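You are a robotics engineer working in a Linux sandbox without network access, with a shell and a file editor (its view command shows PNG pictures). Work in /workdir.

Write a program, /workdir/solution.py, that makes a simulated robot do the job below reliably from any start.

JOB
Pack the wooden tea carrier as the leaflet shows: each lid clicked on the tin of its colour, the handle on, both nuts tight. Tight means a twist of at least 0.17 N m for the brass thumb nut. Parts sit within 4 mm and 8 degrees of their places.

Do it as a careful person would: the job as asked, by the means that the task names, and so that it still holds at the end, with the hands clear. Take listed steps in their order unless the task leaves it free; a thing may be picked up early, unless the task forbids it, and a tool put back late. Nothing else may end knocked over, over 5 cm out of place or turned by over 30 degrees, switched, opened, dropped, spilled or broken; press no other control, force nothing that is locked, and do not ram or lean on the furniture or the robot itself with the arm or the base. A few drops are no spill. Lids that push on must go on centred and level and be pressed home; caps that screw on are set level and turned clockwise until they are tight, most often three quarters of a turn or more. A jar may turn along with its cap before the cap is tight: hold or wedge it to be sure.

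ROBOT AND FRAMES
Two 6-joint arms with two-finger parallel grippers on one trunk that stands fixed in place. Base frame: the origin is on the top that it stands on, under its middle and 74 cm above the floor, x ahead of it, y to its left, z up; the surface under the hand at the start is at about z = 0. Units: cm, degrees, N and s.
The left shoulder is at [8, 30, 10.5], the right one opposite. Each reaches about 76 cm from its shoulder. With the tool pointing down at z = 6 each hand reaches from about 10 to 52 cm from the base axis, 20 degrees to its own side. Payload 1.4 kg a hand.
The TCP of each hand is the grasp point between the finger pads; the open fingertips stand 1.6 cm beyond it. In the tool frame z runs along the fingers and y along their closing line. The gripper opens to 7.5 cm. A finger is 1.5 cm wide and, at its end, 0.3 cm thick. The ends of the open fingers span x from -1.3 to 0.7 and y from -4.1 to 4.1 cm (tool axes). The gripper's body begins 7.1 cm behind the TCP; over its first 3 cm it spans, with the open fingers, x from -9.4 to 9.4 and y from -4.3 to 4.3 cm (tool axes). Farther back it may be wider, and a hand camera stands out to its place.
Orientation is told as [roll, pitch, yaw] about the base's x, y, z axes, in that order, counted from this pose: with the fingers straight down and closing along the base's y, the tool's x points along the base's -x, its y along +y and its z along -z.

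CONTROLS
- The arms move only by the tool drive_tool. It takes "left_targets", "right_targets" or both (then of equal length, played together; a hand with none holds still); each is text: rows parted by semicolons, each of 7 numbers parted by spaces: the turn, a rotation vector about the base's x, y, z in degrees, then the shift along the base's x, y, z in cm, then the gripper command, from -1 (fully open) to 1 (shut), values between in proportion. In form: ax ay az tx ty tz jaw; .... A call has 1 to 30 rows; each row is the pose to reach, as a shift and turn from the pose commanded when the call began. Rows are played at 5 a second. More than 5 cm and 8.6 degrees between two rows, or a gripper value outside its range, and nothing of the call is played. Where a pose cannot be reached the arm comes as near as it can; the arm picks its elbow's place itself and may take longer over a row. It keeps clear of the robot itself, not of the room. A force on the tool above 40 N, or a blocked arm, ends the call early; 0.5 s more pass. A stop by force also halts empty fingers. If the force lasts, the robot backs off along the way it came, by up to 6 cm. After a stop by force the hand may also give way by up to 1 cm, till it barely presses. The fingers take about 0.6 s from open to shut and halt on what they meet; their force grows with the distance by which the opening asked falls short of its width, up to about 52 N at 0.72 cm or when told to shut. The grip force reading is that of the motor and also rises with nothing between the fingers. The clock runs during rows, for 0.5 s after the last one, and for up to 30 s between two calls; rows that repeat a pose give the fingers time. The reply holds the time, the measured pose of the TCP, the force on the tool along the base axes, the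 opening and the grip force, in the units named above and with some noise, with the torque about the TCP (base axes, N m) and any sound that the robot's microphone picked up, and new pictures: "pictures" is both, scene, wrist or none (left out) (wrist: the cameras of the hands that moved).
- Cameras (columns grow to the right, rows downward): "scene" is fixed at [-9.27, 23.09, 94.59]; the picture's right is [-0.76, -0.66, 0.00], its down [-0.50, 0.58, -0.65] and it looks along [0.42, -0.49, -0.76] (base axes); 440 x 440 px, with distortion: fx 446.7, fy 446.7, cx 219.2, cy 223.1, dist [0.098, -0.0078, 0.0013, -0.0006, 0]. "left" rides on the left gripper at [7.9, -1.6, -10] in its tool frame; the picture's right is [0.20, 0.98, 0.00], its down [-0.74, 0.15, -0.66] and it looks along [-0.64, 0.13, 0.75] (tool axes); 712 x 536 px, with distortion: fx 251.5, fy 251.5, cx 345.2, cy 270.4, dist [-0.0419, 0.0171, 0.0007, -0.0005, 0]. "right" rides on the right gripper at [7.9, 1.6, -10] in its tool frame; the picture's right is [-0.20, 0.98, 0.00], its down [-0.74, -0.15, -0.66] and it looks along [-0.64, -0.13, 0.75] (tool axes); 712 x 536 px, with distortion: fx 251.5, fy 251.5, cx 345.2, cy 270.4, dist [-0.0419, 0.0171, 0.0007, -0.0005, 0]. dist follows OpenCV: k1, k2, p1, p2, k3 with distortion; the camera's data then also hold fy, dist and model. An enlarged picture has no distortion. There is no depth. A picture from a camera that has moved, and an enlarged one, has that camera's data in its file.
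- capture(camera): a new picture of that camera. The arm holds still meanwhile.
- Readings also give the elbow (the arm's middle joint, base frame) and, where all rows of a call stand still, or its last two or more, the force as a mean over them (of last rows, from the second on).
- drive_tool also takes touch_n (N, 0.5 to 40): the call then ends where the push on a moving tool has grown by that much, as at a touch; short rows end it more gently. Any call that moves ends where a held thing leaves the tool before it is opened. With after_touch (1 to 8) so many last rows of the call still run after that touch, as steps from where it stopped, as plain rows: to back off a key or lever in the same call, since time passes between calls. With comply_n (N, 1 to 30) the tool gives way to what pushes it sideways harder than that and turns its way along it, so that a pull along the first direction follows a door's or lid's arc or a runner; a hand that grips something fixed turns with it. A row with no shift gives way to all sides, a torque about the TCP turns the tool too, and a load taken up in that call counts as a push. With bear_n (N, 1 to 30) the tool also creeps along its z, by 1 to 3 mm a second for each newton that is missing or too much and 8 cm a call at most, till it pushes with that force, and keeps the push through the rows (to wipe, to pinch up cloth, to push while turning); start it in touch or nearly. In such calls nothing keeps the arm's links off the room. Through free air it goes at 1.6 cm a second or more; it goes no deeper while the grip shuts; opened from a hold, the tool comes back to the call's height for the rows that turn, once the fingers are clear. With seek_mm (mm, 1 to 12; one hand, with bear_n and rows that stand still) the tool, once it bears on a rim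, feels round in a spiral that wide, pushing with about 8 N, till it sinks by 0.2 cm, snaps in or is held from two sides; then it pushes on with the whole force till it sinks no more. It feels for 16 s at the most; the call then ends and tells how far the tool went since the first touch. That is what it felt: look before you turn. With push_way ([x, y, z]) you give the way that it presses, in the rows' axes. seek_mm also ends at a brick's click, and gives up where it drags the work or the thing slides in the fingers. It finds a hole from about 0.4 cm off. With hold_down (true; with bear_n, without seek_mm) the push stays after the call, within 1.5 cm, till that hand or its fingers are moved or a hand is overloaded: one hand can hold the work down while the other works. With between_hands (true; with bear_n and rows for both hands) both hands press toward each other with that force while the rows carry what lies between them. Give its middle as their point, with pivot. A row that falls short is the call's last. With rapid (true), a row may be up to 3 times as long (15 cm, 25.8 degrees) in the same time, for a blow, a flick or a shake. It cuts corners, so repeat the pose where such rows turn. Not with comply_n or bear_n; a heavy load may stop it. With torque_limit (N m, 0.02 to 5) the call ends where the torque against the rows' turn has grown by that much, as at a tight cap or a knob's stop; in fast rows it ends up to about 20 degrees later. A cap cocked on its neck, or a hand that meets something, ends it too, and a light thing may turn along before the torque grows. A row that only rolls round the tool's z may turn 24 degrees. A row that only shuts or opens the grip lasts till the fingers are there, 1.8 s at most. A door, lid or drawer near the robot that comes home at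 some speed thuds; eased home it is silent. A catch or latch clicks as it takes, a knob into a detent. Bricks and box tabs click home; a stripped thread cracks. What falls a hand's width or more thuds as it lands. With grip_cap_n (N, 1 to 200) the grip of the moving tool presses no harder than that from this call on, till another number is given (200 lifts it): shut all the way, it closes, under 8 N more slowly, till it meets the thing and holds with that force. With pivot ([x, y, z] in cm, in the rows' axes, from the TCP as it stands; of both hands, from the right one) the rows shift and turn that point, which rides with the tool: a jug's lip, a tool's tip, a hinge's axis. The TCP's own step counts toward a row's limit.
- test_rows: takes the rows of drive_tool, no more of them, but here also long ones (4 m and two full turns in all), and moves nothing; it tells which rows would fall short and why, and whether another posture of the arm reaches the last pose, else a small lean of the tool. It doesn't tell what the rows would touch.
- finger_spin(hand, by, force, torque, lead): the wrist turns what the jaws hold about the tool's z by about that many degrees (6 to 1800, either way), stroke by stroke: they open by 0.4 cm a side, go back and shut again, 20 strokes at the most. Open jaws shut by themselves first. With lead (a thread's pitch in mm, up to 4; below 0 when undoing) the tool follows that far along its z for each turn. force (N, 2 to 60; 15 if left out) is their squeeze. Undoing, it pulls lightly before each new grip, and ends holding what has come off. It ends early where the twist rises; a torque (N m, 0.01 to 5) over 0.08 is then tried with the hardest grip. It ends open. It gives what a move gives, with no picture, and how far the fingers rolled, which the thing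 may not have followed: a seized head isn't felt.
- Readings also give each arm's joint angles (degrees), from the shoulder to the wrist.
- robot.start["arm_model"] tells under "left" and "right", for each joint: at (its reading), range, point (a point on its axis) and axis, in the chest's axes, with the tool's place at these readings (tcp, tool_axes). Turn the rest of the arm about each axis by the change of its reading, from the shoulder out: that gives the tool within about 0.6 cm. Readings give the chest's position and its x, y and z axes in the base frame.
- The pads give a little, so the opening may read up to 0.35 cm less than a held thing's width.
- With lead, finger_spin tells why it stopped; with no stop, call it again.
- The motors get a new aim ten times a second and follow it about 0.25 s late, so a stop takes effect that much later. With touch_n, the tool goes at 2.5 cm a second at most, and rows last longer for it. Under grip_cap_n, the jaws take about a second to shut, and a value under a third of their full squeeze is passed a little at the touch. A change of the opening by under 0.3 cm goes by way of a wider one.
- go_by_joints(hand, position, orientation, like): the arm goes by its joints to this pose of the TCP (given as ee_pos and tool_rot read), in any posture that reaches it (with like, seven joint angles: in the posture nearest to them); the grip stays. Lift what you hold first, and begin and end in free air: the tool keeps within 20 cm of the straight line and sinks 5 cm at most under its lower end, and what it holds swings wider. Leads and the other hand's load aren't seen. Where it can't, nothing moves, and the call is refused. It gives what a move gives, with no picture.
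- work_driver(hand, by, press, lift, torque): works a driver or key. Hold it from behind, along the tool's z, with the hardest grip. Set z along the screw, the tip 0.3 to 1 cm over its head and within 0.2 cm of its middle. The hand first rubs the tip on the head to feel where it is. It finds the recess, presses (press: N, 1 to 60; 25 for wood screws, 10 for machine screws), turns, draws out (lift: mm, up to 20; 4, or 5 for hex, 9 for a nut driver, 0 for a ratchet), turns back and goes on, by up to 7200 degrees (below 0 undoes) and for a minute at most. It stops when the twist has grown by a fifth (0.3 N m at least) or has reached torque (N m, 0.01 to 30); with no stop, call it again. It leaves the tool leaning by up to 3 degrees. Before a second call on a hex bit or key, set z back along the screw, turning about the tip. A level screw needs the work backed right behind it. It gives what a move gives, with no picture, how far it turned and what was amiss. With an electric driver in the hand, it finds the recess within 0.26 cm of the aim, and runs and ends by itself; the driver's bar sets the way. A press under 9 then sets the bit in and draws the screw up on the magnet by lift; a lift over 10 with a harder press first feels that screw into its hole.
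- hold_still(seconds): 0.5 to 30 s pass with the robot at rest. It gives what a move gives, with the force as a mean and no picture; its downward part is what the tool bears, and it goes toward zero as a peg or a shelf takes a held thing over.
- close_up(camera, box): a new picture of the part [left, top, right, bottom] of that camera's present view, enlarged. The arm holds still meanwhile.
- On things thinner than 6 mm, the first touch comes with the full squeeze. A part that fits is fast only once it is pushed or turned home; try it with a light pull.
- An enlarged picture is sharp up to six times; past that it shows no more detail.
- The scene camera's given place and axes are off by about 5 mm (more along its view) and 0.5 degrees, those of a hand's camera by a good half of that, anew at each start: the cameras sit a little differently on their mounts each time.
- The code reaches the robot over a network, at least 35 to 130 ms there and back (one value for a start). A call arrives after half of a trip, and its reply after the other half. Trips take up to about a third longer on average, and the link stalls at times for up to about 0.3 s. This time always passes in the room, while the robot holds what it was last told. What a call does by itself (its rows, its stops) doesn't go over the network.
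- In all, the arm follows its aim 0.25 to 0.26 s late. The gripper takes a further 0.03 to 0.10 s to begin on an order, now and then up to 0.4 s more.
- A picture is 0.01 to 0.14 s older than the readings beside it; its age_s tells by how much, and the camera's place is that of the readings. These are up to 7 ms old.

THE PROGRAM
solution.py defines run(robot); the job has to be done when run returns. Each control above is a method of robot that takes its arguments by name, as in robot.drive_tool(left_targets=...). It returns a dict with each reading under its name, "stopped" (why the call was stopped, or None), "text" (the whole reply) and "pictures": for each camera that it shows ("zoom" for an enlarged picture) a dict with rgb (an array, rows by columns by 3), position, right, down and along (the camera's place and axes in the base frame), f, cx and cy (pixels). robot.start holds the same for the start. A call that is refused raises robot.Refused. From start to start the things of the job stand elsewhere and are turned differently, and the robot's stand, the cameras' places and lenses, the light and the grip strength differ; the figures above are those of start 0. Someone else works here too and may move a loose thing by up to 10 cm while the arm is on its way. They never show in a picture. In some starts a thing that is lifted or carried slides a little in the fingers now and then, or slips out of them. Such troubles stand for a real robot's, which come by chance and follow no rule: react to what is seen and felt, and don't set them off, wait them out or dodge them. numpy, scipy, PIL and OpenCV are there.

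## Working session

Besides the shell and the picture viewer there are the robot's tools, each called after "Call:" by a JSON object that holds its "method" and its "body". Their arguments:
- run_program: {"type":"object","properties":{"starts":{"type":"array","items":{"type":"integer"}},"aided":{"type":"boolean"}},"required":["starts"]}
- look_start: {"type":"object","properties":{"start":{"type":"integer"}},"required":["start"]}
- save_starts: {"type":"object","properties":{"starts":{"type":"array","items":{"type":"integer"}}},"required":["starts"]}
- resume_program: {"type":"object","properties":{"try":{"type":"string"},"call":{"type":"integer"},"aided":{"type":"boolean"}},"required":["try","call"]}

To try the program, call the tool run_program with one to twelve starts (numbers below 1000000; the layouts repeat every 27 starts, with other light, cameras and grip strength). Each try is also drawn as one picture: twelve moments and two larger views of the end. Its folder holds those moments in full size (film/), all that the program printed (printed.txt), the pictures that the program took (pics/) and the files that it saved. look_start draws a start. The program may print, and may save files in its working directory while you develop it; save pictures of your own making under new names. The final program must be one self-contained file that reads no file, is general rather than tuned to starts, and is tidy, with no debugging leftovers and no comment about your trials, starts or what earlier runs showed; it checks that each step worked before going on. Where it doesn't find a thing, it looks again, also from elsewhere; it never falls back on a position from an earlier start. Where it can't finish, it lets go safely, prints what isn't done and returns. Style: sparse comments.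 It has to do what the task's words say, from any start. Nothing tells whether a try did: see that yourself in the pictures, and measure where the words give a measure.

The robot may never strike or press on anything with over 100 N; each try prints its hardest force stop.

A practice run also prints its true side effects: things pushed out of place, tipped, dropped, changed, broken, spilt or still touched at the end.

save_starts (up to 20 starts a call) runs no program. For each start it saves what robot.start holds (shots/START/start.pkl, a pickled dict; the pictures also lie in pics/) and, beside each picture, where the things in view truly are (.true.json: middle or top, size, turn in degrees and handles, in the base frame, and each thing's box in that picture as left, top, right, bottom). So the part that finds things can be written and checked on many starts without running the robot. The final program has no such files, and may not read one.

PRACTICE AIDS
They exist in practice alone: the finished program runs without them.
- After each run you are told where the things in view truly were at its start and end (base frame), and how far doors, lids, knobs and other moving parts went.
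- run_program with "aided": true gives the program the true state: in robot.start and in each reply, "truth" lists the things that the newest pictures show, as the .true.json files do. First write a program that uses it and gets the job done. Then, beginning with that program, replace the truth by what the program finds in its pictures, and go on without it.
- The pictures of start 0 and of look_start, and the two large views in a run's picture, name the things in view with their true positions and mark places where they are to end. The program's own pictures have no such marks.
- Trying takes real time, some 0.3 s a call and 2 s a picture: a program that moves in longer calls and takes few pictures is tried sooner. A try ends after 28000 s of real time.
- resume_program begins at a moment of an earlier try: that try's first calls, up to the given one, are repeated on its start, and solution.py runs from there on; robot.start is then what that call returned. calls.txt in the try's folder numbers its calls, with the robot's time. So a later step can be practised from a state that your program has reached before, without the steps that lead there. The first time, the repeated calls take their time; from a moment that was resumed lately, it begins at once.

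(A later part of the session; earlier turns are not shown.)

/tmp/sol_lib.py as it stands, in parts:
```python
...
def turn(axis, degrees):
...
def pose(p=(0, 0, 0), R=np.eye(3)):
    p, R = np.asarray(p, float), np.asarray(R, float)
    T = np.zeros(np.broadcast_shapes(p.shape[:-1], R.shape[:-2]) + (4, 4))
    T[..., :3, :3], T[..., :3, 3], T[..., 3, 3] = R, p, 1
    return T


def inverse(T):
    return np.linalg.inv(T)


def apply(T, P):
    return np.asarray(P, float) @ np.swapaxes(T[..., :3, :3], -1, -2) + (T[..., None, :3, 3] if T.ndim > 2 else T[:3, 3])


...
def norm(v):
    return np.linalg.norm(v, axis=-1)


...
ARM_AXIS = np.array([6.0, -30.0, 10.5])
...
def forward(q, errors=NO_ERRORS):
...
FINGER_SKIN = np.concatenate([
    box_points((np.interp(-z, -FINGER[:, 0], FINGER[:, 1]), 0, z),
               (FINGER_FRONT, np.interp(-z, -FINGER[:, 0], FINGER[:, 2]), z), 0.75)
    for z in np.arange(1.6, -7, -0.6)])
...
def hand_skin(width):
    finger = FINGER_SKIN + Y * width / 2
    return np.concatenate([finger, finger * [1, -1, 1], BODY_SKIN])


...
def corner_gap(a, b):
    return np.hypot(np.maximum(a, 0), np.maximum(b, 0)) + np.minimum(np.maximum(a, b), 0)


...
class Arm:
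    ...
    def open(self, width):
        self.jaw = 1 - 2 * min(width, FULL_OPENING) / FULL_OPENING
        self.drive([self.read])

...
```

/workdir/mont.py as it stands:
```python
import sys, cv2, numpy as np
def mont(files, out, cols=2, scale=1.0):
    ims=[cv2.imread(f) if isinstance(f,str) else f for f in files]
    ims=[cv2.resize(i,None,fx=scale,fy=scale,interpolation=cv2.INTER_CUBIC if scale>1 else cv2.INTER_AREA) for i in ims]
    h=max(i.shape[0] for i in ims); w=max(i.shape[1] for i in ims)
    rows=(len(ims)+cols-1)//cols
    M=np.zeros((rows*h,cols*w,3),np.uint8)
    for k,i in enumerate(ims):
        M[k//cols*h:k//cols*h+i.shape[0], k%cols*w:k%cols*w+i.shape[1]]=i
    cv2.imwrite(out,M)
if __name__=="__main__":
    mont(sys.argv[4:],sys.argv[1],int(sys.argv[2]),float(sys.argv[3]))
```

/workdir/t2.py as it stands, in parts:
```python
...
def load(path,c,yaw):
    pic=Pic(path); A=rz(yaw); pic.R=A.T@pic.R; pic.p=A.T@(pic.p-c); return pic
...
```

```bash
cd /workdir && cat src/f_plan.py src/g_scene.py src/h_arm.py
```

```text
# ---------------------------------------------------------------- planning

HOVER, CRUISE_FLOOR, JOINT_MARGIN, TIP_GAP = 16.5, 9.3, 0.3, 0.22
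OWN_BASE = (Round([(4.5, 0, 0), (4.5, 14, 0)]), pose((*ARM_AXIS[:2], 0)))
FIXTURES = [(Round([(6, 0, 0), (6, 7, 0), (4.5, 7.1, 0), (4.5, 95, 0)], shoulder=7), pose()),
            (Wall((0, 22, 0), -Y), pose())]


def gaps_to(P, obstacles, far=3.0):
    """The least distance of each row of points from the obstacles, up to far."""
    P = np.float32(P)
    best = np.full(len(P), far)
    low, high = P.min(1), P.max(1)
    for shape, T in obstacles:
        if np.isfinite(shape.reach):
            middle = apply(T, shape.height / 2 * Z)
            span = norm(T[:3, :2]) * shape.radius + abs(T[:3, 2]) * shape.height / 2 + far
            rows = ((low < middle + span) & (high > middle - span)).all(1)
            if rows.any():
                Q = P[rows][:, (P[rows, :, 2] < middle[2] + span[2]).any(0)]
                local = (Q - np.float32(T[:3, 3])) @ np.float32(T[:3, :3])
                best[rows] = np.minimum(best[rows], shape.distance(local).min(1))
        else:
            best = np.minimum(best, shape.distance(P[:, ::2]).min(1))
    return best


class Planner:
    """Plans for one state of the hand: its opening, the skin of what it holds and what is in its way."""

    def __init__(self, scene, without, width, load=np.zeros((0, 3))):
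        self.errors, self.obstacles, self.clutter = scene.cal.errors, scene.obstacles(without), scene.clutter
        self.skin, self.load = hand_skin(width), load

    def solve(self, T):
        q = joints_for(T, self.errors)
        return q, (joint_room(q) > JOINT_MARGIN) & (norm((forward(q, self.errors) - T)[..., :3, 3]) < 0.03)

    def clearance(self, q, with_load=True):
        tool = forward(q, self.errors)
        skin = np.r_[self.skin, self.load] if with_load else self.skin
        camera = apply(tool, BODY_SKIN[-80:])[..., 2].min(1)
        return np.min([gaps_to(apply(tool, skin), self.obstacles + [OWN_BASE]), camera,
                       gaps_to(link_points(q, tool), self.obstacles, LINK_RADIUS + 3) - LINK_RADIUS], 0)

    def leaned(self, T, pivot):
        """The joints for these poses, each leaned outward about its pivot as little as the wrist needs."""
        lean = np.arange(0, 46, 1.0)
        hub = T[:, :3, 3] - T[:, :3, :3] @ TOOL - ARM_AXIS
        facing = turn(2, heading(hub))[:, None]
        R = facing @ turn(1, -lean) @ np.swapaxes(facing, -1, -2)
        arm = (R @ (T[:, :3, 3] - pivot)[:, None, :, None])[..., 0]
        q, ok = self.solve(pose(pivot[:, None] + arm, R @ T[:, None, :3, :3]))
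        first = ok.argmax(1)
        return q[np.arange(len(T)), first], ok.any(1), lean[first]

    def rise(self, T, top=HOVER):
        """A path from T up to the cruising height, as straight as reach and obstacles allow, and its cost."""
        lift = np.linspace(0, max(top - T[2, 3], 0.01), int(max(top - T[2, 3], 0) / 0.8) + 2)
        out = unit((T[:3, 3] - ARM_AXIS) * [1, 1, 0])
        best = (None, np.inf)
        for drift, straight in ((0, 0), (-0.4, 3), (0.4, 3), (-0.9, 3), (0.9, 3), (-1.0, 7), (1.0, 7), (-1.6, 2.5)):
            poses = shifted(np.repeat(T[None], len(lift), 0), lift[:, None] * Z + drift * np.maximum(lift - straight, 0)[:, None] * out)
            q, ok, lean = self.leaned(poses, poses[:, :3, 3])
            if ok.all():
                gaps = self.clearance(q)
                wanted = np.minimum(gaps[0] + 0.15 * lift, 1.3)
                cost = 8 * np.maximum(wanted - gaps, 0).max() + lean.max() / 18 + abs(drift) / 2
                best = min(best, (q, cost if gaps.min() > min(gaps[0] - 0.1, 0.1) else np.inf), key=lambda option: option[1])
                if best[1] < 0.5:
                    break
        return best

    def cross(self, a, b):
        """A path between two raised postures that stays above all low things, and its clearance."""
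        t = np.linspace(0, 1, int(norm((b - a) * [1, 1, 1, 0.5, 0.5, 0.3]) / 2.5) + 8)[:, None]
        bump = np.sin(np.pi / 2 * np.minimum(1, 4 * np.minimum(t, 1 - t)))
        best = (np.inf,)
        for back, up in sorted(itertools.product((0, 5, 11, -6, -13), (0, 5, 10, 17)), key=lambda o: abs(o[0]) + o[1]):
            if (abs(back) + up) / 25 > best[0]:
                break
            q = a + t * (b - a) + bump * np.array([0, -back, -up, back + up, 0, 0])
            q = np.clip(q, np.minimum(JOINT_LOW, np.minimum(a, b)), np.maximum(JOINT_HIGH - JOINT_MARGIN, np.maximum(a, b)))
            lowest = apply(forward(q, self.errors), np.r_[self.skin[::4], self.load])[..., 2].min(1)
            gaps = np.minimum(self.clearance(q), lowest - min(CRUISE_FLOOR, lowest[0], lowest[-1]) + 2)
            wanted = np.minimum(np.minimum(gaps[0] + 10 * t, gaps[-1] + 10 * (1 - t))[:, 0], 2.0)
            best = min(best, (4 * np.maximum(wanted - gaps, 0).max() + (abs(back) + up) / 25, q, gaps.min()), key=lambda option: option[0])
        return best[1:]

    def rate(self, T, straight):
        """Costs of working at the poses T, which must be reached straight from above."""
        q, ok = self.solve(T)
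        above, high = self.solve(shifted(T, straight * Z))
        ok &= high & (abs(q[:, 5]) < 113)
        gaps, free = np.full(len(T), -9.0), np.zeros(len(T))
        if ok.any():
            gaps[ok] = self.clearance(q[ok], with_load=False)
            free[ok] = gaps_to(apply(T[ok], self.skin[::2]), self.clutter, 1.0)
        spare = np.minimum(joint_room(q), joint_room(above))
        cost = (5 * np.maximum(1.1 - gaps, 0) ** 2 + 0.2 * (3 - gaps) + 0.8 * (1 - free)
                + 0.2 * np.maximum(2.5 - spare, 0) + (q[:, 5] / 160) ** 2)
        return np.where(gaps > 0.1, cost, np.inf)

    def choose(self, T, straight, extra=0.0):
        """The best of these working poses: its cost, the pose and the path up from it."""
        cost, best = self.rate(T, straight) + extra, (np.inf, None, None)
        for i in np.argsort(cost)[:6]:
            if cost[i] >= best[0]:
                break
            path, penalty = self.rise(T[i])
            best = min(best, (cost[i] + penalty, T[i], path), key=lambda option: option[0])
            if penalty < 1.2:
                break
        return best


def grip_for(kind, lean, along=0.0):
    """The tool's pose in the frame of a part that it holds; the fingertips stay above the part's foot."""
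    R = hand_pose(np.zeros(3), 0, lean)[:3, :3]
    tips = ((FINGER_SKIN - kind.pad) @ R[2]).min()
    return pose([along, 0, max(kind.height, TIP_GAP - tips)] - R @ kind.pad, R)


def spun(T, yaws):
    return T @ pose(R=turn(2, np.array(yaws, float)))


# ---------------------------------------------------------------- what is where

class Thing:
    def __init__(self, kind, colour):
        self.kind, self.shape, self.colour = KINDS[kind], KINDS[kind].shape, colour
        self.name = f"{colour} {kind}" if kind in ("tin", "lid") else kind
        self.place = None
        self.seat = None


class Scene:
    """The things of the job. A loose one has a place on the table, a packed one a seat in the carrier's frame."""

    def __init__(self):
        self.cal = Calibration()
        self.things = [Thing(kind, colour) for kind, colours in (
            ("tin", TIN_SEATS), ("lid", TIN_SEATS), ("glass", ["yellow"] * len(GLASS_SEATS)),
            ("infuser", ["black"]), ("handle", [None]), ("nut", ["yellow"] * 2)) for colour in colours]
        self.walls, self.clutter = [], []

    def of(self, kind):
        return [thing for thing in self.things if thing.kind.name == kind]

    def pose_of(self, thing):
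        return thing.place if thing.seat is None else self.cal.carrier @ thing.seat

    def solids(self, without=()):
        known = [thing for thing in self.things if thing not in without and self.pose_of(thing) is not None]
        return [(thing.shape, self.pose_of(thing)) for thing in known] + posts(self.cal.carrier)

    def obstacles(self, without=()):
        return self.solids(without) + [(CARRIER, self.cal.carrier)] + FIXTURES + self.walls

    def blockers(self, without=()):
        return [(shape, T) for shape, T in self.solids(without) if shape is not GLASS] + [(CARRIER, self.cal.carrier)]

    def missing(self):
        return [thing for thing in self.things if self.pose_of(thing) is None]

    def search(self, views, wanted, area=TABLE):
        """Gives places to those of the wanted things that stand in the views."""
        grid = Grid(*area, 0.2)
        for kind in dict.fromkeys(thing.kind for thing in wanted):
            things = [thing for thing in wanted if thing.kind is kind]
            solids = self.solids() + [(CARRIER, self.cal.carrier)] + FIXTURES + self.walls[:1]
            if kind.circle:
                P = ring_peaks(views, grid, *kind.circle)
                P = P[gaps_to(P[:, None] + 0.6 * Z, solids) > 0.7 * min(kind.shape.radius, 2)] if len(P) else P
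                starts = [pose(p) for p in P[:2 * len(things) + 4]]
            else:
                starts = [carrier_pose(guess_board(views, BAR, light_wood, solids))]
            finds = [examine(views, kind, T, 0.3 if kind.circle else 0.6, self.blockers()) for T in starts]
            for support, T, colour in sorted(finds, key=lambda find: -find[0]):
                note("   cand", kind.name, T[:2, 3], round(support, 2), colour)  #DBG
                thing = next((t for t in things if t.place is None and t.colour == colour), None)
                if thing and support > 0.6 and gaps_to(T[None, None, :3, 3] + 0.6 * Z, self.solids())[0] > 0.7:
                    thing.place = T

    def bound(self, views):
        """Takes the room as free only a little beyond the things, and notes what else lies on the table."""
        right = min(T[1, 3] for _, T in self.solids())
        self.walls[1:] = [(Wall((0, right - 9.5, 0), Y), pose())]
        self.clutter = [(Clutter(views, self.solids() + [(CARRIER, self.cal.carrier)]), pose())]


# ---------------------------------------------------------------- moving

class Mishap(Exception):
    """A step went wrong and may be tried again."""


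class Arm:
    def __init__(self, robot, scene):
        self.robot, self.scene = robot, scene
        model = robot.start["arm_model"]["right"]
        tool = pose(np.add(model["tcp"], robot.start["chest position"]), np.transpose(model["tool_axes"]))
        self.mount = inverse(tool) @ camera_pose(robot.start["pictures"]["right"])
        self.jaw, self.sounds = -1.0, ""
        self.take(robot.start)

    def take(self, reply):
        R = Rotation.from_euler("xyz", reply["right_tool_rot"], degrees=True).as_matrix()
        self.read = pose(reply["right_ee_pos"], R @ DOWN)
        self.q = nominal_joints(self.read)
        self.width, self.stopped = reply["right_grip_width"], reply.get("stopped")
        self.force, self.torque = np.array(reply["right_force"]), np.array(reply["right_wrist_torque"])
        self.reply = reply

    @property
    def tool(self):
        return forward(self.q, self.scene.cal.errors)

    def joints(self, T):
        return np.clip(joints_for(T, self.scene.cal.errors), JOINT_LOW, JOINT_HIGH)

    def drive(self, poses, **options):
        """Plays poses of the readings' frame; each is sent as a step from where the tool is read to be."""
        origin = self.read
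        for i in range(0, len(poses), 30):
            steps = [difference(T, origin) for T in poses[i:i + 30]]
            rows = ";".join(" ".join(f"{x:.3f}" for x in (*s[3:], *s[:3], self.jaw)) for s in steps)
            self.take(self.robot.drive_tool(right_targets=rows, **options))
            if self.stopped:
                break
            origin = poses[i:i + 30][-1]

    def follow(self, *legs, rest=1, **options):
        """Moves through legs of (joint path, cm a row), easing into and out of each."""
        poses, q = [], self.q
        for path, step in legs:
            path = np.vstack([q, path])
            knots = np.arange(len(path))
            fine = np.linspace(0, knots[-1], 8 * len(path) + 30)
            Q = np.array([np.interp(fine, knots, column) for column in path.T]).T
            T = forward(Q)
            turns = norm(rotvec(T[1:, :3, :3] @ np.swapaxes(T[:-1, :3, :3], 1, 2)))
            along = np.r_[0, np.cumsum(np.maximum(norm(np.diff(T[:, :3, 3], axis=0)), turns / 2.1) + 1e-9)]
            count = int(1.3 * along[-1] / step) + 1
            pace = np.minimum(1, np.minimum(np.arange(count) + 1, count - np.arange(count)) / 2.5)
            while along[-1] * pace.max() / pace.sum() > step:
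                pace = np.insert(pace, len(pace) // 2, pace.max())
            marks = along[-1] * np.cumsum(pace) / pace.sum()
            poses += list(forward(np.array([np.interp(marks, along, column) for column in Q.T]).T))
            q = path[-1]
        self.drive(poses + poses[-1:] * rest, **options)

    def line(self, T):
        """The joint path of a straight move to T."""
        now = self.tool
        gap = difference(T, now)
        return self.joints(np.array([nudged(now, gap * s) for s in np.linspace(0, 1, int(norm(gap[:3])) + 2)[1:]]))

    def settle(self, T, tolerance=0.04):
        for _ in range(5):
            gap = difference(self.read, forward(self.joints(T)))
            note("      settle", gap)  #DBG
            if self.stopped or norm(gap[:2]) < tolerance and abs(gap[2]) < 2 * tolerance and norm(gap[3:]) < 0.5:
                break
            self.follow((self.line(T), 1.0), rest=0)

    def open(self, width):
        self.jaw = 1 - 2 * min(width, FULL_OPENING) / FULL_OPENING
        self.drive([self.read])

    def shut(self, force):
        self.jaw = 1.0
        self.drive([self.read], grip_cap_n=force)

    def look(self):
        picture = self.robot.capture(camera="right")["pictures"]["right"]
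        return View(picture, self.mount, self.width).place(self.scene.cal.errors)
```

```bash
cd /workdir && cat src/i_job.py build.py devtail.py dev.py lg.py exp1.py
```

```text
# ---------------------------------------------------------------- the job

FAST, CARRY, SLOW = 3.8, 2.8, 1.6
NEAR_LOOKS = [(azimuth, -20, 104, 86, 90, 0) for azimuth in (-95, -60, -25, 12, 50)]
FAR_LOOKS = [(azimuth, 10, 68, 86, 90, 0) for azimuth in (35, 5, -25, -55)]
HIGH_LOOKS = [(-50, 15, 64, 86, 55, 100), (-10, 12, 68, 86, 60, 100), (25, 12, 68, 86, 70, 105),
              (25, 12, 68, 86, 120, -100), (-15, 12, 68, 86, 115, -105), (-50, 12, 68, 86, 115, -105)]
YAWS = np.arange(0, 360, 7.5)
LEANS = (0, 4, 8, 12, 16, 20, 25, 30, 35, 40, 45)
RELEASE_GAP, PICK_GAP = 0.35, 0.75


class Job:
    def __init__(self, robot):
        self.scene = Scene()
        self.arm = Arm(robot, self.scene)
        self.held, self.grip = None, None

    # ------------------------------------------------------------ getting about

    def planner(self, without=(), width=None):
        load = apply(self.grip, self.held.shape.skin()) if self.held else np.zeros((0, 3))
        return Planner(self.scene, [self.held, *without], width or self.arm.width, load)

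    def move(self, *legs, **options):
        self.arm.follow(*legs, **options)
        self.check_hold()
        if self.arm.stopped and "touch_n" not in options:
            raise Mishap(f"the arm was stopped ({self.arm.stopped})")

    def creep(self, T, touch, step=1.0):
        """Moves straight to T unless something is in the way. Friction alone may stop the arm, so it tries again."""
        for _ in range(6):
            before = self.arm.read[:3, 3]
            self.move((self.arm.line(T), step), touch_n=touch)
            if not self.arm.stopped:
                return True
            if norm(self.arm.read[:3, 3] - before) < 0.08:
                if touch > 11:
                    break
                touch += 4
        return False

    def check_hold(self):
        if self.held and self.arm.width < self.held.kind.width - 1.6:
            thing, self.held = self.held, None
            thing.place = None
            raise Mishap(f"the {thing.name} slipped out")

    def travel(self, q, planner=None):
        """Goes up to the cruising height, then over to q."""
        planner, legs, start = planner or self.planner(), [], self.arm.q
        if self.arm.tool[2, 3] < HOVER - 1:
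            path = planner.rise(self.arm.tool)[0]
            if path is None:
                path = self.arm.line(shifted(self.arm.tool, (HOVER - self.arm.tool[2, 3]) * Z))
            legs, start = [(path[1:], SLOW)], path[-1]
        path, gap = planner.cross(start, np.array(q, float))
        note("   cross gap", round(gap, 2))  #DBG
        self.move(*legs, (path[1:], CARRY if self.held else FAST))

    # ------------------------------------------------------------ looking

    def survey(self):
        arm, scene = self.arm, self.scene
        arm.follow(([arm.q + [0, -3, -14, 0, 0, 0] + (86 - arm.q[3]) / 2 * np.eye(6)[3]], SLOW))
        views = []
        for q in NEAR_LOOKS + FAR_LOOKS:
            self.move(([q], FAST))
            views.append(arm.look())
        scene.cal = calibrate(views)
        leaflet = find_leaflet([view.place(scene.cal.errors) for view in views[2:]])
        scene.walls = [(leaflet, pose())]
        for q in HIGH_LOOKS:
            if self.planner().clearance(np.array([q], float))[0] > 2.9:
                self.travel(q)
                views.append(arm.look())
                self.track_carrier(views[-1])
        views = [view.place(scene.cal.errors) for view in views]
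        scene.search(views, scene.missing())
        scene.bound(views)
        note("survey", scene.cal.state, leaflet.point, leaflet.normal, len(views), [t.name for t in scene.missing()])  #DBG

    def track_carrier(self, view):
        """The carrier's pose as this view has it, or None; it also improves the calibration."""
        scene = self.scene
        blockers = scene.blockers([self.held])[:-1] + ([(self.held.shape, view.tool @ self.grip)] if self.held else [])
        scene.cal.loosen(0.03, 0.05)
        fit = scene.cal.match(view, blockers)
        note("   carrier", view.number, round(fit.support, 2), fit.count, difference(fit.pose, scene.cal.carrier), np.sqrt(np.diag(fit.cov)))  #DBG
        if fit.support < 0.55 or fit.count < 50:
            return None
        relative = inverse(view.camera) @ fit.pose
        scene.cal.learn(view, fit)
        return view.place(scene.cal.errors).camera @ relative

    def locate(self, thing):
        """Looks where a loose thing is now; True if it is about where it was."""
        view, scene = self.arm.look(), self.scene
        support, T, colour = examine([view], thing.kind, thing.place, 0.3, scene.blockers([thing]))
        note("   locate", view.number, thing.name, round(support, 2), colour, difference(T, thing.place))  #DBG
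        if support > 0.55 and colour == thing.colour:
            thing.place = T
            return True
        old, thing.place = thing.place[:2, 3], None
        scene.search([view], [thing], (old - 15, old + 15))
        return False

    def track_grip(self, view):
        """Measures how the held thing sits in the fingers."""
        thing, R = self.held, view.tool[:3, :3]
        axes = np.kron(np.eye(2), R)
        cov = axes @ spread(0.25, 0.12, 0.25, 0.7, 2.5, 0.01 if thing.kind.circle else 1) @ axes.T
        T = view.tool @ self.grip
        lever = np.eye(6)
        lever[:3, 3:] = np.radians(np.cross(np.eye(3), T[:3, 3] - apply(view.tool, thing.kind.pad))).T
        fit = Fit([view], thing.shape, T, lever @ cov @ lever.T, 0.4)
        note("   grip", view.number, round(fit.support, 2), fit.count, axes.T @ difference(fit.pose, T), np.sqrt(np.diag(fit.cov)))  #DBG
        if fit.support > 0.45:
            self.grip = inverse(view.tool) @ fit.pose
        return fit.support > 0.45

    # ------------------------------------------------------------ picking

    def poses_around(self, thing, T, grip):
        return spun(T, YAWS if thing.kind.circle else (0, 180)) @ grip

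    def plan_pick(self, thing, seat):
        """The best grasp from which the thing can also be set on the seat: its cost, the pose and the path up."""
        picker = self.planner([thing], thing.kind.width + 2 * PICK_GAP)
        best = (np.inf, None, None)
        for lean in LEANS:
            if lean / 12 > best[0]:
                break
            grip = grip_for(thing.kind, lean)
            picker.load = apply(inverse(grip), thing.shape.skin())
            cost, T, path = picker.choose(self.poses_around(thing, thing.place, grip), 2.0)
            if cost + lean / 12 < best[0] and seat is not None:
                cost += self.plan_put(thing, grip, seat)[0]
            best = min(best, (cost + lean / 12, T, path), key=lambda option: option[0])
        return best

    def plan_put(self, thing, grip, seat):
        putter = self.planner([thing], thing.kind.width + 2 * RELEASE_GAP)
        skin = thing.shape.skin()
        putter.load = apply(inverse(grip), skin[skin[:, 2] > 2.2])
        return putter.choose(self.poses_around(thing, seat, grip), 2.8)

    def pick(self, thing, plan):
        arm, (cost, T, path) = self.arm, plan
        grip = inverse(thing.place) @ T
        note("pick", thing.name, thing.place[:2, 3], "cost", round(cost, 2), "q", path[0].round(), path[-1].round())  #DBG
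        arm.jaw = 1 - 2 * min(thing.kind.width + 2 * PICK_GAP, FULL_OPENING) / FULL_OPENING
        self.travel(path[-1])
        if not self.locate(thing):
            raise Mishap(f"the {thing.name} was moved")
        heights = forward(path, self.scene.cal.errors)[:, 2, 3]
        above = heights >= min(thing.shape.height + 2.6, heights[-1])
        self.move((path[above][::-1], SLOW))
        if not self.locate(thing):
            raise Mishap(f"the {thing.name} was moved")
        T = thing.place @ grip
        if not self.creep(shifted(T, 0.3 * Z), 10):
            raise Mishap(f"the fingers met something at the {thing.name}")
        arm.settle(T, 0.06)
        self.grip = inverse(arm.tool) @ thing.place
        arm.shut(thing.kind.force)
        note("   shut", arm.width, arm.reply["right_grip_force"], "grip", self.grip[:3, 3])  #DBG
        if abs(arm.width - thing.kind.width + 0.15) > 0.5:
            arm.open(thing.kind.width + 2 * PICK_GAP)
            raise Mishap(f"the {thing.name} wasn't gripped")
        centre = apply(self.grip, thing.kind.height * Z)
        self.held, self.grip = thing, shifted(self.grip, -centre[1] * Y)

    # ------------------------------------------------------------ putting

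    def tool_for(self, target):
        """The tool's pose that stands the held thing at the target with the least turn."""
        now = self.arm.tool @ self.grip
        R = upright(now) @ now[:3, :3]
        if not self.held.kind.circle:
            R = turn(2, (heading(target[:3, 0]) - heading(R[:, 0]) + 90) % 180 - 90) @ R
        return pose(target[:3, 3], R) @ inverse(self.grip)

    def approach(self, seat, height):
        """Brings the held thing to this height above its seat, which is given in the carrier's frame."""
        arm, scene = self.arm, self.scene
        cost, T, path = self.plan_put(self.held, inverse(self.grip), scene.cal.carrier @ seat)
        note("put", self.held.name, "cost", round(cost, 2), "q", path[0].round(), path[-1].round())  #DBG
        self.travel(path[-1])
        view = arm.look()
        self.track_grip(view)
        self.track_carrier(view)
        cost, T, path = self.plan_put(self.held, inverse(self.grip), scene.cal.carrier @ seat)
        above = forward(path, scene.cal.errors)[:, 2, 3] >= min(T[2, 3] + height, HOVER - 0.1)
        self.move((self.planner().cross(arm.q, path[-1])[0], CARRY), (path[above][::-1], SLOW))

    def sight(self, seat):
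        """The seat's pose as seen now, together with the held thing."""
        view = self.arm.look()
        seen = self.track_carrier(view)
        self.track_grip(view)
        return (self.scene.cal.carrier if seen is None else seen) @ seat

    def insert(self, seat):
        arm, depth = self.arm, DECK - POCKET_FLOOR
        self.approach(seat, depth + 0.9)
        for _ in range(3):
            target = self.sight(seat)
            T = self.tool_for(target)
            gap = difference(arm.tool @ self.grip, target)
            note("   aligned", gap[:3], tilt(arm.tool @ self.grip))  #DBG
            if norm(gap[:2]) < 0.06 and gap[2] < depth + 0.5:
                break
            arm.settle(shifted(T, (depth + 0.35) * Z))
        self.creep(T, 8, 0.4)
        gap = difference(arm.tool, T)
        note("   inserted", gap, arm.stopped, arm.force)  #DBG
        if gap[2] > 0.5:
            raise Mishap("it didn't go in")
        self.release(seat)

    def release(self, seat):
        thing, self.held = self.held, None
        self.arm.open(self.arm.width + 0.15 + 2 * RELEASE_GAP)
        thing.seat = seat
        path = self.planner([thing]).rise(self.arm.tool)[0]
        self.move((path[1:], SLOW))
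        view = self.arm.look()
        seen = self.track_carrier(view)
        fit = Fit([view], thing.shape, seen @ seat, spread(.15, .15, .3, 1.5, 1.5, .01), 0.3, self.scene.blockers([thing]))
        note("   seated", view.number, round(fit.support, 2), fit.count, difference(fit.pose, seen @ seat))  #DBG

    def pack(self, thing, seat):
        plan = self.plan_pick(thing, self.scene.cal.carrier @ seat)
        self.pick(thing, plan)
        self.insert(seat)

    def work(self):
        self.survey()
        scene = self.scene
        self.pack(scene.of("infuser")[0], pose((*INFUSER_SEAT, POCKET_FLOOR)))
        glasses = sorted(scene.of("glass"), key=lambda t: norm(t.place[:2, 3] - ARM_AXIS[:2]))
        for glass, seat in zip(glasses, GLASS_SEATS[::-1]):
            self.pack(glass, pose((*seat, POCKET_FLOOR)))
        for tin in scene.of("tin"):
            self.pack(tin, pose((*TIN_SEATS[tin.colour], POCKET_FLOOR)))


def run(robot):
    Job(robot).work()
import glob, sys
src = "".join(open(f).read() for f in sorted(glob.glob("/workdir/src/*.py")))
if sys.argv[1:2] == ["final"]:
    src = "".join(l for l in src.splitlines(True) if "#DBG" not in l)
else:
    for f in sys.argv[1:]:
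        src += "\n\n" + open(f).read()
    src += open("/workdir/devtail.py").read()
compile(src, "solution.py", "exec")
open("/workdir/solution.py", "w").write(src)


# ================================================================ dev only
import pickle, time, traceback
np.set_printoptions(precision=2, suppress=True, linewidth=200)
_T0 = time.process_time()
_OUT = []


def note(*a):
    _OUT.append(" ".join(str(x) for x in a))


class Recorder:
    def __init__(self, robot):
        self.robot, self.log, self.start, self.Refused = robot, [], robot.start, robot.Refused
        self.shots = 0
        self.keep(robot.start, "start", {})

    def keep(self, rep, name, kw):
        e = {k: v for k, v in rep.items() if k != "pictures"}
        e["pictures"] = {c: {k: v for k, v in d.items() if k != "rgb"} for c, d in (rep.get("pictures") or {}).items()}
        for c, d in (rep.get("pictures") or {}).items():
            if c in ("right", "zoom"):
                d["number"] = "#%d" % self.shots
                self.shots += 1
        e.update(call=len(self.log), name=name, kw=kw)
        self.log.append(e)
        lines = [l for l in rep.get("text", "").split("\n") if not l.startswith(("left_", "right_", "time_s", "chest", "right joints"))]
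        if lines and name not in ("start", "capture", "close_up", "test_rows") or rep.get("stopped"):
            note("   >> call", e["call"], name, "t", rep.get("time_s"), rep.get("right_ee_pos"), rep.get("right_force"), "|", " / ".join(lines).replace("the force on the tool changed by as much as was asked; the commanded pose now lies on the row's line, as far along as the tool got", "TOUCH"))
        return rep

    def __getattr__(self, name):
        return lambda **kw: self.keep(getattr(self.robot, name)(**kw), name, kw)


_run = run


def run(robot):
    rec = Recorder(robot)
    try:
        _run(rec)
    except BaseException:
        note(traceback.format_exc())
        print(traceback.format_exc()[-200:])
    finally:
        pickle.dump(rec.log, open("log.pkl", "wb"))
        open("notes.txt", "w").write("\n".join(_OUT) + "\n")
        print("calls", len(rec.log), "shots", rec.shots, "cpu", round(time.process_time() - _T0))
import glob, json, pickle, sys, os, time
import numpy as np, cv2
np.set_printoptions(precision=3,suppress=True,linewidth=170)
SRC="def note(*a): pass\n"+"".join(open(f).read() for f in sorted(glob.glob("/workdir/src/*.py")))
open('/tmp/sol_lib.py','w').write(SRC); sys.path.insert(0,'/tmp')
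from sol_lib import *
from mont import mont
def picture(path):
    d=json.load(open(path+'.json')); d['rgb']=cv2.imread(path+'.png')[...,::-1]; return d
def load_run(run,zoom=False):
    L=pickle.load(open(run+'/log.pkl','rb')); m=L[0]['arm_model']['right']
    tool=pose(np.array(m['tcp'])+L[0]['chest position'],np.array(m['tool_axes']).T)
    mount=inverse(tool)@camera_pose(L[0]['pictures']['right'])
    fr=iter(sorted(glob.glob(run+'/pics/*_right.json'))); fz=iter(sorted(glob.glob(run+'/pics/*_zoom.json'))); V=[]; w=7.5
    for e in L:
        w=e.get('right_grip_width',w)
        for key,it in (('right',fr),('zoom',fz)):
            if key in e['pictures']:
                f=next(it)[:-5]
                if key=='zoom' and (not zoom or e['kw']['camera']!='right'): continue
                v=View(picture(f),mount,w); v.name=os.path.basename(f); v.entry=e; V.append(v)
    return L,V
def truth(L):
    T={}
    for e in L:
        for t in e.get('truth',[]): T.setdefault((t['name'],round(t['centre'][0]/3) if 'glass' in t['name'] or 'nut' in t['name'] else 0,round(t['centre'][1]/3) if 'glass' in t['name'] or 'nut' in t['name'] else 0),t)
    return [t for t in T.values() if 'gift' not in t['name']]
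def canvas(v,sc=1): return cv2.resize(np.ascontiguousarray(v.rgb[...,::-1]),None,fx=sc,fy=sc,interpolation=cv2.INTER_CUBIC)
def dots(im,v,P,sc=1,col=(0,255,0),r=12):
    for u in v.project(np.atleast_2d(P)):
        if abs(u).max()<5000: cv2.circle(im,(int(round(((u[0]+.5)*sc-.5)*16)),int(round(((u[1]+.5)*sc-.5)*16))),r,col,-1,cv2.LINE_AA,4)
    return im
def overlay(im,v,shape,T,sc=1,col=(0,255,0),r=12):
    P=apply(T,shape.edges(apply(inverse(T),v.eye))[0]); return dots(im,v,P[v.shows(P)],sc,col,r)
import pickle,sys,numpy as np
np.set_printoptions(precision=2,suppress=True,linewidth=200)
L=pickle.load(open(sys.argv[1]+'/log.pkl','rb'))
a=int(sys.argv[2]); b=int(sys.argv[3]) if len(sys.argv)>3 else None
for e in L[a:b]:
    kw=dict(e['kw']); rows=kw.pop('right_targets','').split(';')
    print(e['call'],e['name'],kw,len(rows),'['+rows[-1]+']','t',e.get('time_s'),e.get('right_ee_pos'),e.get('right_tool_rot'),'F',e.get('right_force'),'T',e.get('right_wrist_torque'),'w',e.get('right_grip_width'),e.get('right_grip_force'),(e.get('stopped') or '')[:70])
def run(robot):
    job = Job(robot); arm = job.arm
    job.move(([arm.q + [0, -3, -14, 0, 0, 0] + (86 - arm.q[3]) / 2 * np.eye(6)[3]], SLOW), ([[0, 0, 90, 86, 90, 0]], FAST))
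    rng = np.random.default_rng(1); out = []
    while len(out) < 700:
        r, az, z = rng.uniform(7, 24), rng.uniform(-100, 75), rng.choice([rng.uniform(1.7, 9), rng.uniform(5, 18)])
        T = hand_pose([6 + r * np.cos(np.radians(az)), -30 + r * np.sin(np.radians(az)), z], az + rng.uniform(-115, 115), rng.choice([0, rng.uniform(0, 30)]))
        q = nominal_joints(T)
        if joint_room(q) < 1: continue
        Q = arm.q + np.linspace(0, 1, 5)[1:, None] * (q - arm.q)
        rows = ";".join(" ".join(f"{x:.3f}" for x in (*s[3:], *s[:3], -0.3)) for s in [difference(t, arm.read) for t in forward(Q)])
        rep = robot.test_rows(right_targets=rows)
        out.append((q, rep["text"]))
    pickle.dump(out, open("self.pkl", "wb"))
```

```bash
cd /workdir && cat > t15.py <<'EOF'
from dev import *
import collections,re
D=pickle.load(open('runs/011_start1/self.pkl','rb'))
c=collections.Counter(re.sub(r'[-\d.]+','N',t) for q,t in D)
for k,v in c.most_common(): print(v,k[:400])
for q,t in D[:30]:
    if 'every row' not in t: print(q.round(),t[:500])
EOF
python3 t15.py; cat runs/011_start1/printed.txt | head; python3 - <<'EOF'
import pickle
L=pickle.load(open('/workdir/runs/011_start1/log.pkl','rb'))
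print(L[0]['text'][:1500]); print(L[0]['arm_model']['right'])
EOF
```

```text
509 every row is in reach
87 right hand would fall short: row N (row N: the arm would meet the robot's body; short by N cm and N degrees; no clear posture reaches the last pose from here; it does with the tool turned by [N, N, N] degrees about the base axes)
76 right hand would fall short: row N (row N: the arm would meet the robot's body; short by N cm and N degrees; no clear posture reaches the last pose from here)
18 right hand would fall short: row N, N (row N: the arm would meet the robot's body; short by N cm and N degrees; no clear posture reaches the last pose from here)
5 right hand would fall short: row N (row N: joint N at its end (N is at the shoulder); short by N cm and N degrees; another posture of the arm reaches the last pose)
5 right hand would fall short: row N, N (row N: the arm would meet the robot's body; short by N cm and N degrees; no clear posture reaches the last pose from here; it does with the tool turned by [N, N, N] degrees about the base axes)
[-14. -34. 136.  70.  89.  -8.] right hand would fall short: row 4 (row 4: the arm would meet the robot's body; short by 1.4 cm and 1.0 degrees; no clear posture reaches the last pose from here; it does with the tool turned by [-9.0, 12.0, -2.0] degrees about the base axes)
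[ 64. -45. 147.  72.  73. -69.] right hand would fall short: row 4 (row 4: the arm would meet the robot's body; short by 4.3 cm and 23.0 degrees; no clear posture reaches the last pose from here)
[-54. -38. 139.  79.  90.  67.] right hand would fall short: row 4 (row 4: the arm would meet the robot's body; short by 2.1 cm and 15.0 degrees; no clear posture reaches the last pose from here)
[-59. -32. 135.  77.  90. -12.] right hand would fall short: row 4 (row 4: the arm would meet the robot's body; short by 2.6 cm and 6.0 degrees; no clear posture reaches the last pose from here; it does with the tool turned by [10.0, -11.0, 0.0] degrees about the base axes)
[ -4. -45. 144.  76.  83. -55.] right hand would fall short: row 4 (row 4: the arm would meet the robot's body; short by 4.1 cm and 10.0 degrees; no clear posture reaches the last pose from here)
[ 52. -38. 135.  83.  90. -55.] right hand would fall short: row 4 (row 4: the arm would meet the robot's body; short by 2.2 cm and 15.0 degrees; no clear posture reaches the last pose from here)
[ 75. -46. 156.  61. 114.  69.] right hand would fall short: row 4 (row 4: the arm would meet the robot's body; short by 4.5 cm and 6.0 degrees; no clear posture reaches the last pose from here; it does with the tool turned by [-20.0, 20.0, -9.0] degrees about the base axes)
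[ 77. -35. 144.  70.  90. -17.] right hand would fall short: row 4 (row 4: the arm would meet the robot's body; short by 5.1 cm and 20.0 degrees; no clear posture reaches the last pose from here; it does with the tool turned by [-2.0, 30.0, 0.0] degrees about the base axes)
[ 19. -41. 145.  74. 105.  80.] right hand would fall short: row 4 (row 4: the arm would meet the robot's body; short by 3.4 cm and 11.0 degrees; no clear posture reaches the last pose from here; it does with the tool turned by [-14.0, 25.0, -8.0] degrees about the base axes)
calls 702 shots 1 cpu 3
time_s: 0.0
left_ee_pos: [39.91, 29.78, 11.97]
left_tool_rot: [-0.2, -0.4, 0.2]
left_force: [0.8, -0.1, -0.5]
left_wrist_torque: [0.0, 0.01, -0.02]
left_grip_width: 7.51
left_grip_force: 0.1
left_joint angles: [0.2, 24.6, 0.0, 75.7, 79.3, 89.8, 0.4]
left_elbow: [18.95, 30.06, 34.42]
right_ee_pos: [15.86, -53.93, 13.1]
right_tool_rot: [-0.4, 0.2, -0.1]
right_force: [0.4, -0.3, 0.2]
right_wrist_torque: [0.04, -0.05, 0.0]
right_grip_width: 7.49
right_grip_force: 0.1
right_joint angles: [-59.0, 1.2, 0.0, 102.1, 76.5, 90.4, -58.9]
right_elbow: [7.32, -32.17, 36.76]
chest position: [0.01, 0.0, 10.51]
chest axes: [[1.0, 0.0, 0.0], [0.0, 1.0, 0.0], [0.0, 0.0, 1.0]]
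{'at': [-58.97, 1.21, 0.0, 102.1, 76.49, 90.41, -58.87], 'range': [[-148.0, 173.0], [-88.0, 118.0], [0.0, 0.0], [2.0, 175.0], [-88.0, 88.0], [2.0, 178.0], [-118.0, 118.0]], 'point': [[6.0, -30.0, -4.09], [7.03, -31.71, 0.0], [7.03, -31.71, 0.0], [7.32, -32.19, 26.4], [20.32, -53.8, 26.6], [22.37, -57.21, 19.21], [20.32, -53.85, 15.67]], 'axis': [[0.0, 0.0, 1.0], [0.8569, 0.5155, 0.0], [0.0, 0.0, 0.0], [0.8569, 0.5155, 0.0], [0.8569, 0.5155, 0.0], [-0.5155, 0.8569, -0.0036], [-0.0043, -0.0067, -1.0]], 'slides': [False, False, False, False, False, False, False], 'tcp': [15.86, -53.93, 2.59], 'tool_axes': [[-1.0, 0.0018, 0.0043], [0.0018, 1.0, -0.0067], [-0.0043, -0.0067, -1.0]]}
```

View /workdir/start0/pics/000_scene.png

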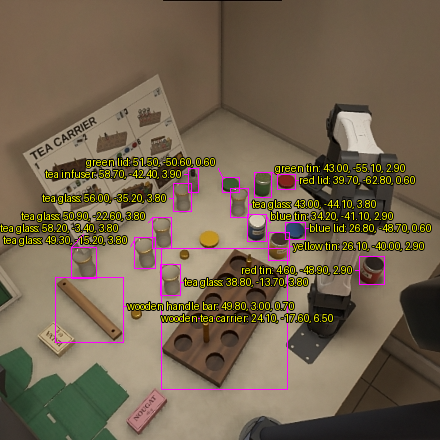

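```bash
cd /workdir && cat > t15.py <<'EOF'
from dev import *
import collections,re
D=[(q,t) for q,t in pickle.load(open('runs/011_start1/self.pkl','rb')) if 'joint' not in t]
Q=np.array([q for q,t in D]); y=np.array(['every' not in t for q,t in D])
T=forward(Q)
w=7.5*(1+0.3)/2
skin=hand_skin(w); P=apply(T,skin)
r=norm(P[...,:2]-ARM_AXIS[:2]); 
def best(f):
    o=np.argsort(f); c=np.cumsum(y[o]); err=(np.arange(1,len(f)+1)-c)+(y.sum()-c); i=err.argmin(); return err[i],f[o][i], f[y].max(), f[~y].min()
for top in (8,10,12,14,16,18,22,30):
    f=corner_gap(r,P[...,2]-top).min(1); print(top,best(f))
# picture: r of nearest point versus z
f=corner_gap(r,P[...,2]-14); i=f.argmin(1); n=np.arange(len(Q))
im=np.full((900,900,3),255,np.uint8)
for k in n:
    cv2.circle(im,(int(r[k,i[k]]*40),int(900-P[k,i[k],2]*30)),3,(0,0,255) if y[k] else (0,160,0),-1)
for a in range(0,23,2): cv2.putText(im,str(a),(a*40,890),0,.4,(0,0,0))
for a in range(0,30,2): cv2.putText(im,str(a),(0,900-a*30),0,.4,(0,0,0))
im2=np.full((900,900,3),255,np.uint8)
f=f.min(1)
for k in n:
    cv2.circle(im2,(int(450+Q[k,5]*3.5),int(900-f[k]*40)),3,(0,0,255) if y[k] else (0,160,0),-1)
cv2.imwrite('v/self.png',np.hstack([im,im2]))
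EOF
python3 t15.py
```

```text
8 (np.int64(35), np.float64(7.3427315098753585), np.float64(10.065742050123134), np.float64(5.901165472125218))
10 (np.int64(27), np.float64(6.697289830133533), np.float64(10.056981738950148), np.float64(4.535156546265104))
12 (np.int64(35), np.float64(6.555454578756629), np.float64(10.056981738950148), np.float64(3.5464329150080194))
14 (np.int64(50), np.float64(6.270114591439834), np.float64(10.056981738950148), np.float64(2.220581104870174))
16 (np.int64(66), np.float64(5.19665348954854), np.float64(10.056981738950148), np.float64(0.9019243629919249))
18 (np.int64(75), np.float64(6.555454578756629), np.float64(10.056981738950148), np.float64(0.30674151873748906))
22 (np.int64(79), np.float64(6.555454578756629), np.float64(10.056981738950148), np.float64(0.30674151873748906))
30 (np.int64(80), np.float64(6.555454578756629), np.float64(10.056981738950148), np.float64(0.30674151873748906))
```

View /workdir/v/self.png

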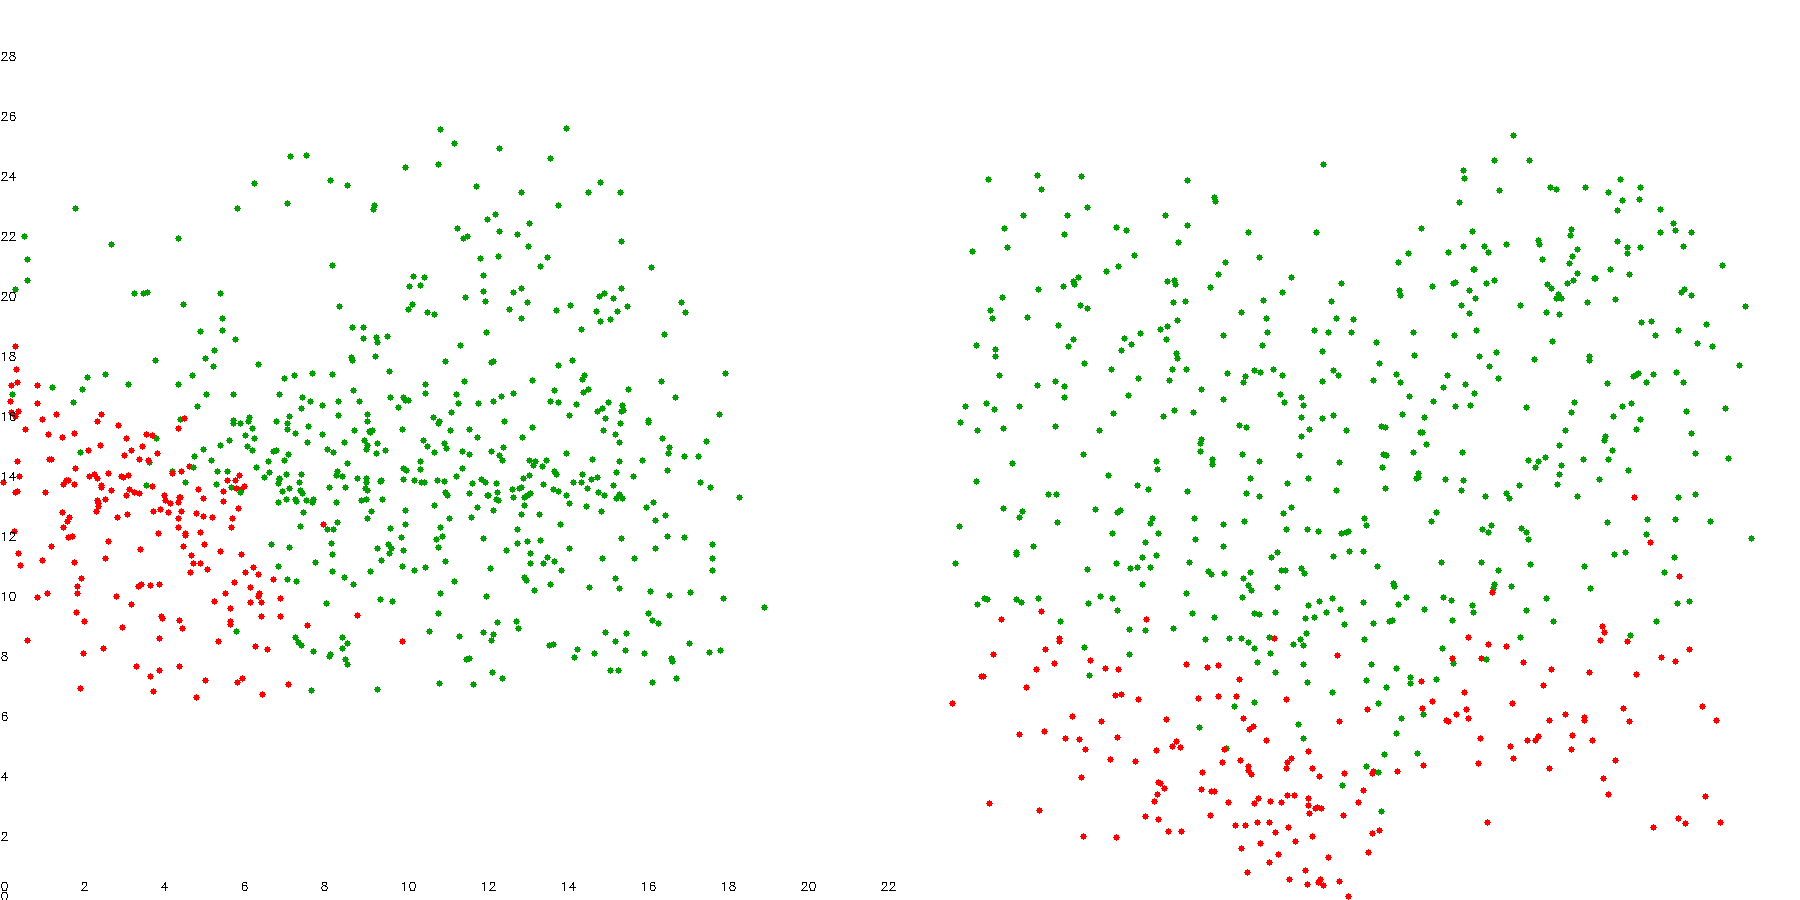

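```bash
cd /workdir && cat > t16.py <<'EOF'
from dev import *
from scipy.optimize import minimize
D=[(q,t) for q,t in pickle.load(open('runs/011_start1/self.pkl','rb')) if 'joint' not in t]
Q=np.array([q for q,t in D]); y=np.array(['every' not in t for q,t in D])
T=forward(Q)
w=7.5*(1+0.3)/2
nf=2*len(FINGER_SKIN)
skin=hand_skin(w); P=apply(T,skin)
L=apply(inverse(pose(ARM_AXIS*[1,1,0],turn(2,Q[:,0]))),skin[:1]*0)  # unused
Pl=np.einsum('nij,nki->nkj',turn(2,Q[:,0]),P-ARM_AXIS*[1,1,0])
groups={'tip':np.where((np.arange(len(skin))<nf)&(skin[:,2]>-3.3))[0],'fing':np.where((np.arange(len(skin))<nf)&(skin[:,2]<=-3.3))[0],
 'body':np.where((np.arange(len(skin))>=nf)&(skin[:,0]<0.95)&(skin[:,2]>-9.5))[0],'cam':np.where((np.arange(len(skin))>=nf)&((skin[:,0]>=0.95)))[0]}
def feats(p):
    cx,z0,z1=p[:3]
    d=np.sqrt((Pl[...,0]-cx)**2+Pl[...,1]**2+np.maximum(Pl[...,2]-z1,0)**2)
    return np.array([d[:,g].min(1) for g in groups.values()]).T
def model(p):
    return (feats(p)-p[3:7]).min(1)
def loss(p):
    m=model(p); return np.logaddexp(0,np.where(y,m,-m)/0.3).clip(0,6).sum()
r=minimize(loss,[1,0,10,6,6,6,6],method='Powell'); print(r.x,r.fun); m=model(r.x)
print('err',((m<0)!=y).sum())
F=feats(r.x)-r.x[3:7]
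for k in np.argsort(-np.where(y,m,-m))[:30]:
    print(y[k],Q[k].round(),T[k,:3,3].round(1),F[k].round(1),D[k][1][66:100])
EOF
python3 t16.py
```

```text
[ 0.269  0.    10.46   7.121  6.84   7.182  5.8  ] 81.97859204253727
err 33
True [-87. -24. 145.  56. 107.  81.] [  5.9 -45.9   2.3] [3.9 2.9 3.8 9.7] robot's body; short by 2.6 cm and 
True [-92. -27. 147.  59. 101.  86.] [  6.6 -44.5   2.5] [2.7 1.8 2.7 9. ] robot's body; short by 4.0 cm and 
True [-69. -30. 133.  78.  90.  -3.] [  9.2 -39.    9.9] [1.6 2.4 3.2 2.2] robot's body; short by 1.5 cm and 
False [ 44. -44. 145.  66.  95.  19.] [ 13.4 -22.9   6.3] [ 0.8  0.5  0.  -1.5] 
True [ 76. -30. 137.  74. 108.  94.] [ 10.3 -17.1   7.3] [1.8 1.2 2.7 9.4] robot's body; short by 0.3 cm and 
False [ 45. -41. 138.  68.  93.   9.] [ 14.6 -21.6   9.3] [ 3.1  3.3  3.1 -0.9] 
False [ 36. -47. 144.  56. 101.  21.] [ 19.1 -22.6   8.2] [ 4.8  3.9  3.2 -0.9] 
True [ 54. -41. 135.  76.  87. -18.] [ 12.  -22.6  10.2] [0.7 1.2 1.9 1. ] robot's body; short by 1.3 cm and 
True [-67. -25. 143.  62.  90.  41.] [ 13.2 -39.8   4.2] [1.  0.6 0.9 4.3] robot's body; short by 1.3 cm and 
False [-12. -40. 142.  69.  97.  39.] [ 16.5 -31.6   7.1] [-0.3 -0.6 -0.4  2.3] 
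False [-39. -34. 137.  77.  90.  15.] [ 13.  -34.2   8.6] [-0.5  0.   0.9  1.6] 
True [-13. -33. 137.  76.  90.  -2.] [ 14.1 -32.    8.6] [0.5 1.  1.5 0.9] robot's body; short by 2.7 cm and 
False [  9. -35. 139.  76.  90.   8.] [ 13.5 -28.2   8. ] [-0.5 -0.1  0.6  0.6] 
True [ -2. -29. 148.  36.  79. -21.] [ 26.2 -29.3   3.4] [9.8 8.3 6.8 0.5] robot's body; short by 1.0 cm and 
True [-59. -32. 135.  77.  90. -12.] [  9.8 -38.    9.1] [0.4 1.  2.  1.4] robot's body; short by 2.6 cm and 
False [ 60. -33. 135.  78.  90.  17.] [  9.1 -22.    9.4] [-0.4  0.4  1.6  2.6] 
True [ 59. -24. 136.  68.  90. -24.] [ 13.8 -20.4   6.9] [2.7 2.9 3.  0.4] robot's body; short by 0.3 cm and 
False [ 20. -43. 136.  68.  75. -35.] [ 18.  -23.9  10.6] [ 3.   3.   2.9 -0.3] 
False [ 55. -40. 136.  78.  67. -74.] [ 10.6 -19.1   9.7] [-0.  -0.3  1.   3.7] 
True [ 63. -33. 143.  63.  84. -41.] [ 12.5 -19.4   5.5] [1.3 0.7 0.8 0.3] robot's body; short by 1.4 cm and 
False [ 53. -24. 140.  54.  92.  10.] [ 15.2 -17.3   4.8] [ 6.8  6.5  5.9 -0.2] 
True [ 65. -12. 137.  55.  90.  -3.] [ 12.9 -16.    3.2] [7.5 7.8 7.2 0.2] robot's body; short by 1.2 cm and 
False [-85. -45. 139.  69.  75. -43.] [  8.4 -41.7   9. ] [ 0.9  0.7  0.8 -0.2] 
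False [ 17. -29. 139.  70.  90. -51.] [ 18.  -29.8   6.8] [ 0.4 -0.2  1.   3.6] 
False [ 44. -40. 137.  60.  74. -33.] [ 16.  -17.3  10.2] [ 5.4  5.   4.7 -0.1] 
True [-79. -31. 150.  60.  71. -88.] [  9.8 -42.3   1.9] [1.  0.1 1.  5.3] robot's body; short by 3.0 cm and 
False [ 35. -33. 143.  71.  90. -83.] [ 18.4 -26.7   6.1] [ 0.7 -0.1  1.2  6.8] 
True [ 40. -28. 137.  71.  90. -18.] [ 14.9 -24.2   7.6] [1.5 1.9 2.2 0.1] robot's body; short by 1.4 cm and 
False [-10. -45. 155.  50. 102.  30.] [ 18.8 -33.8   2.6] [ 2.8  1.5  0.1 -0. ] 
False [-25. -31. 140.  70.  90.  26.] [ 15.7 -32.3   6.5] [-0.   0.1  0.3  1.8] 
```

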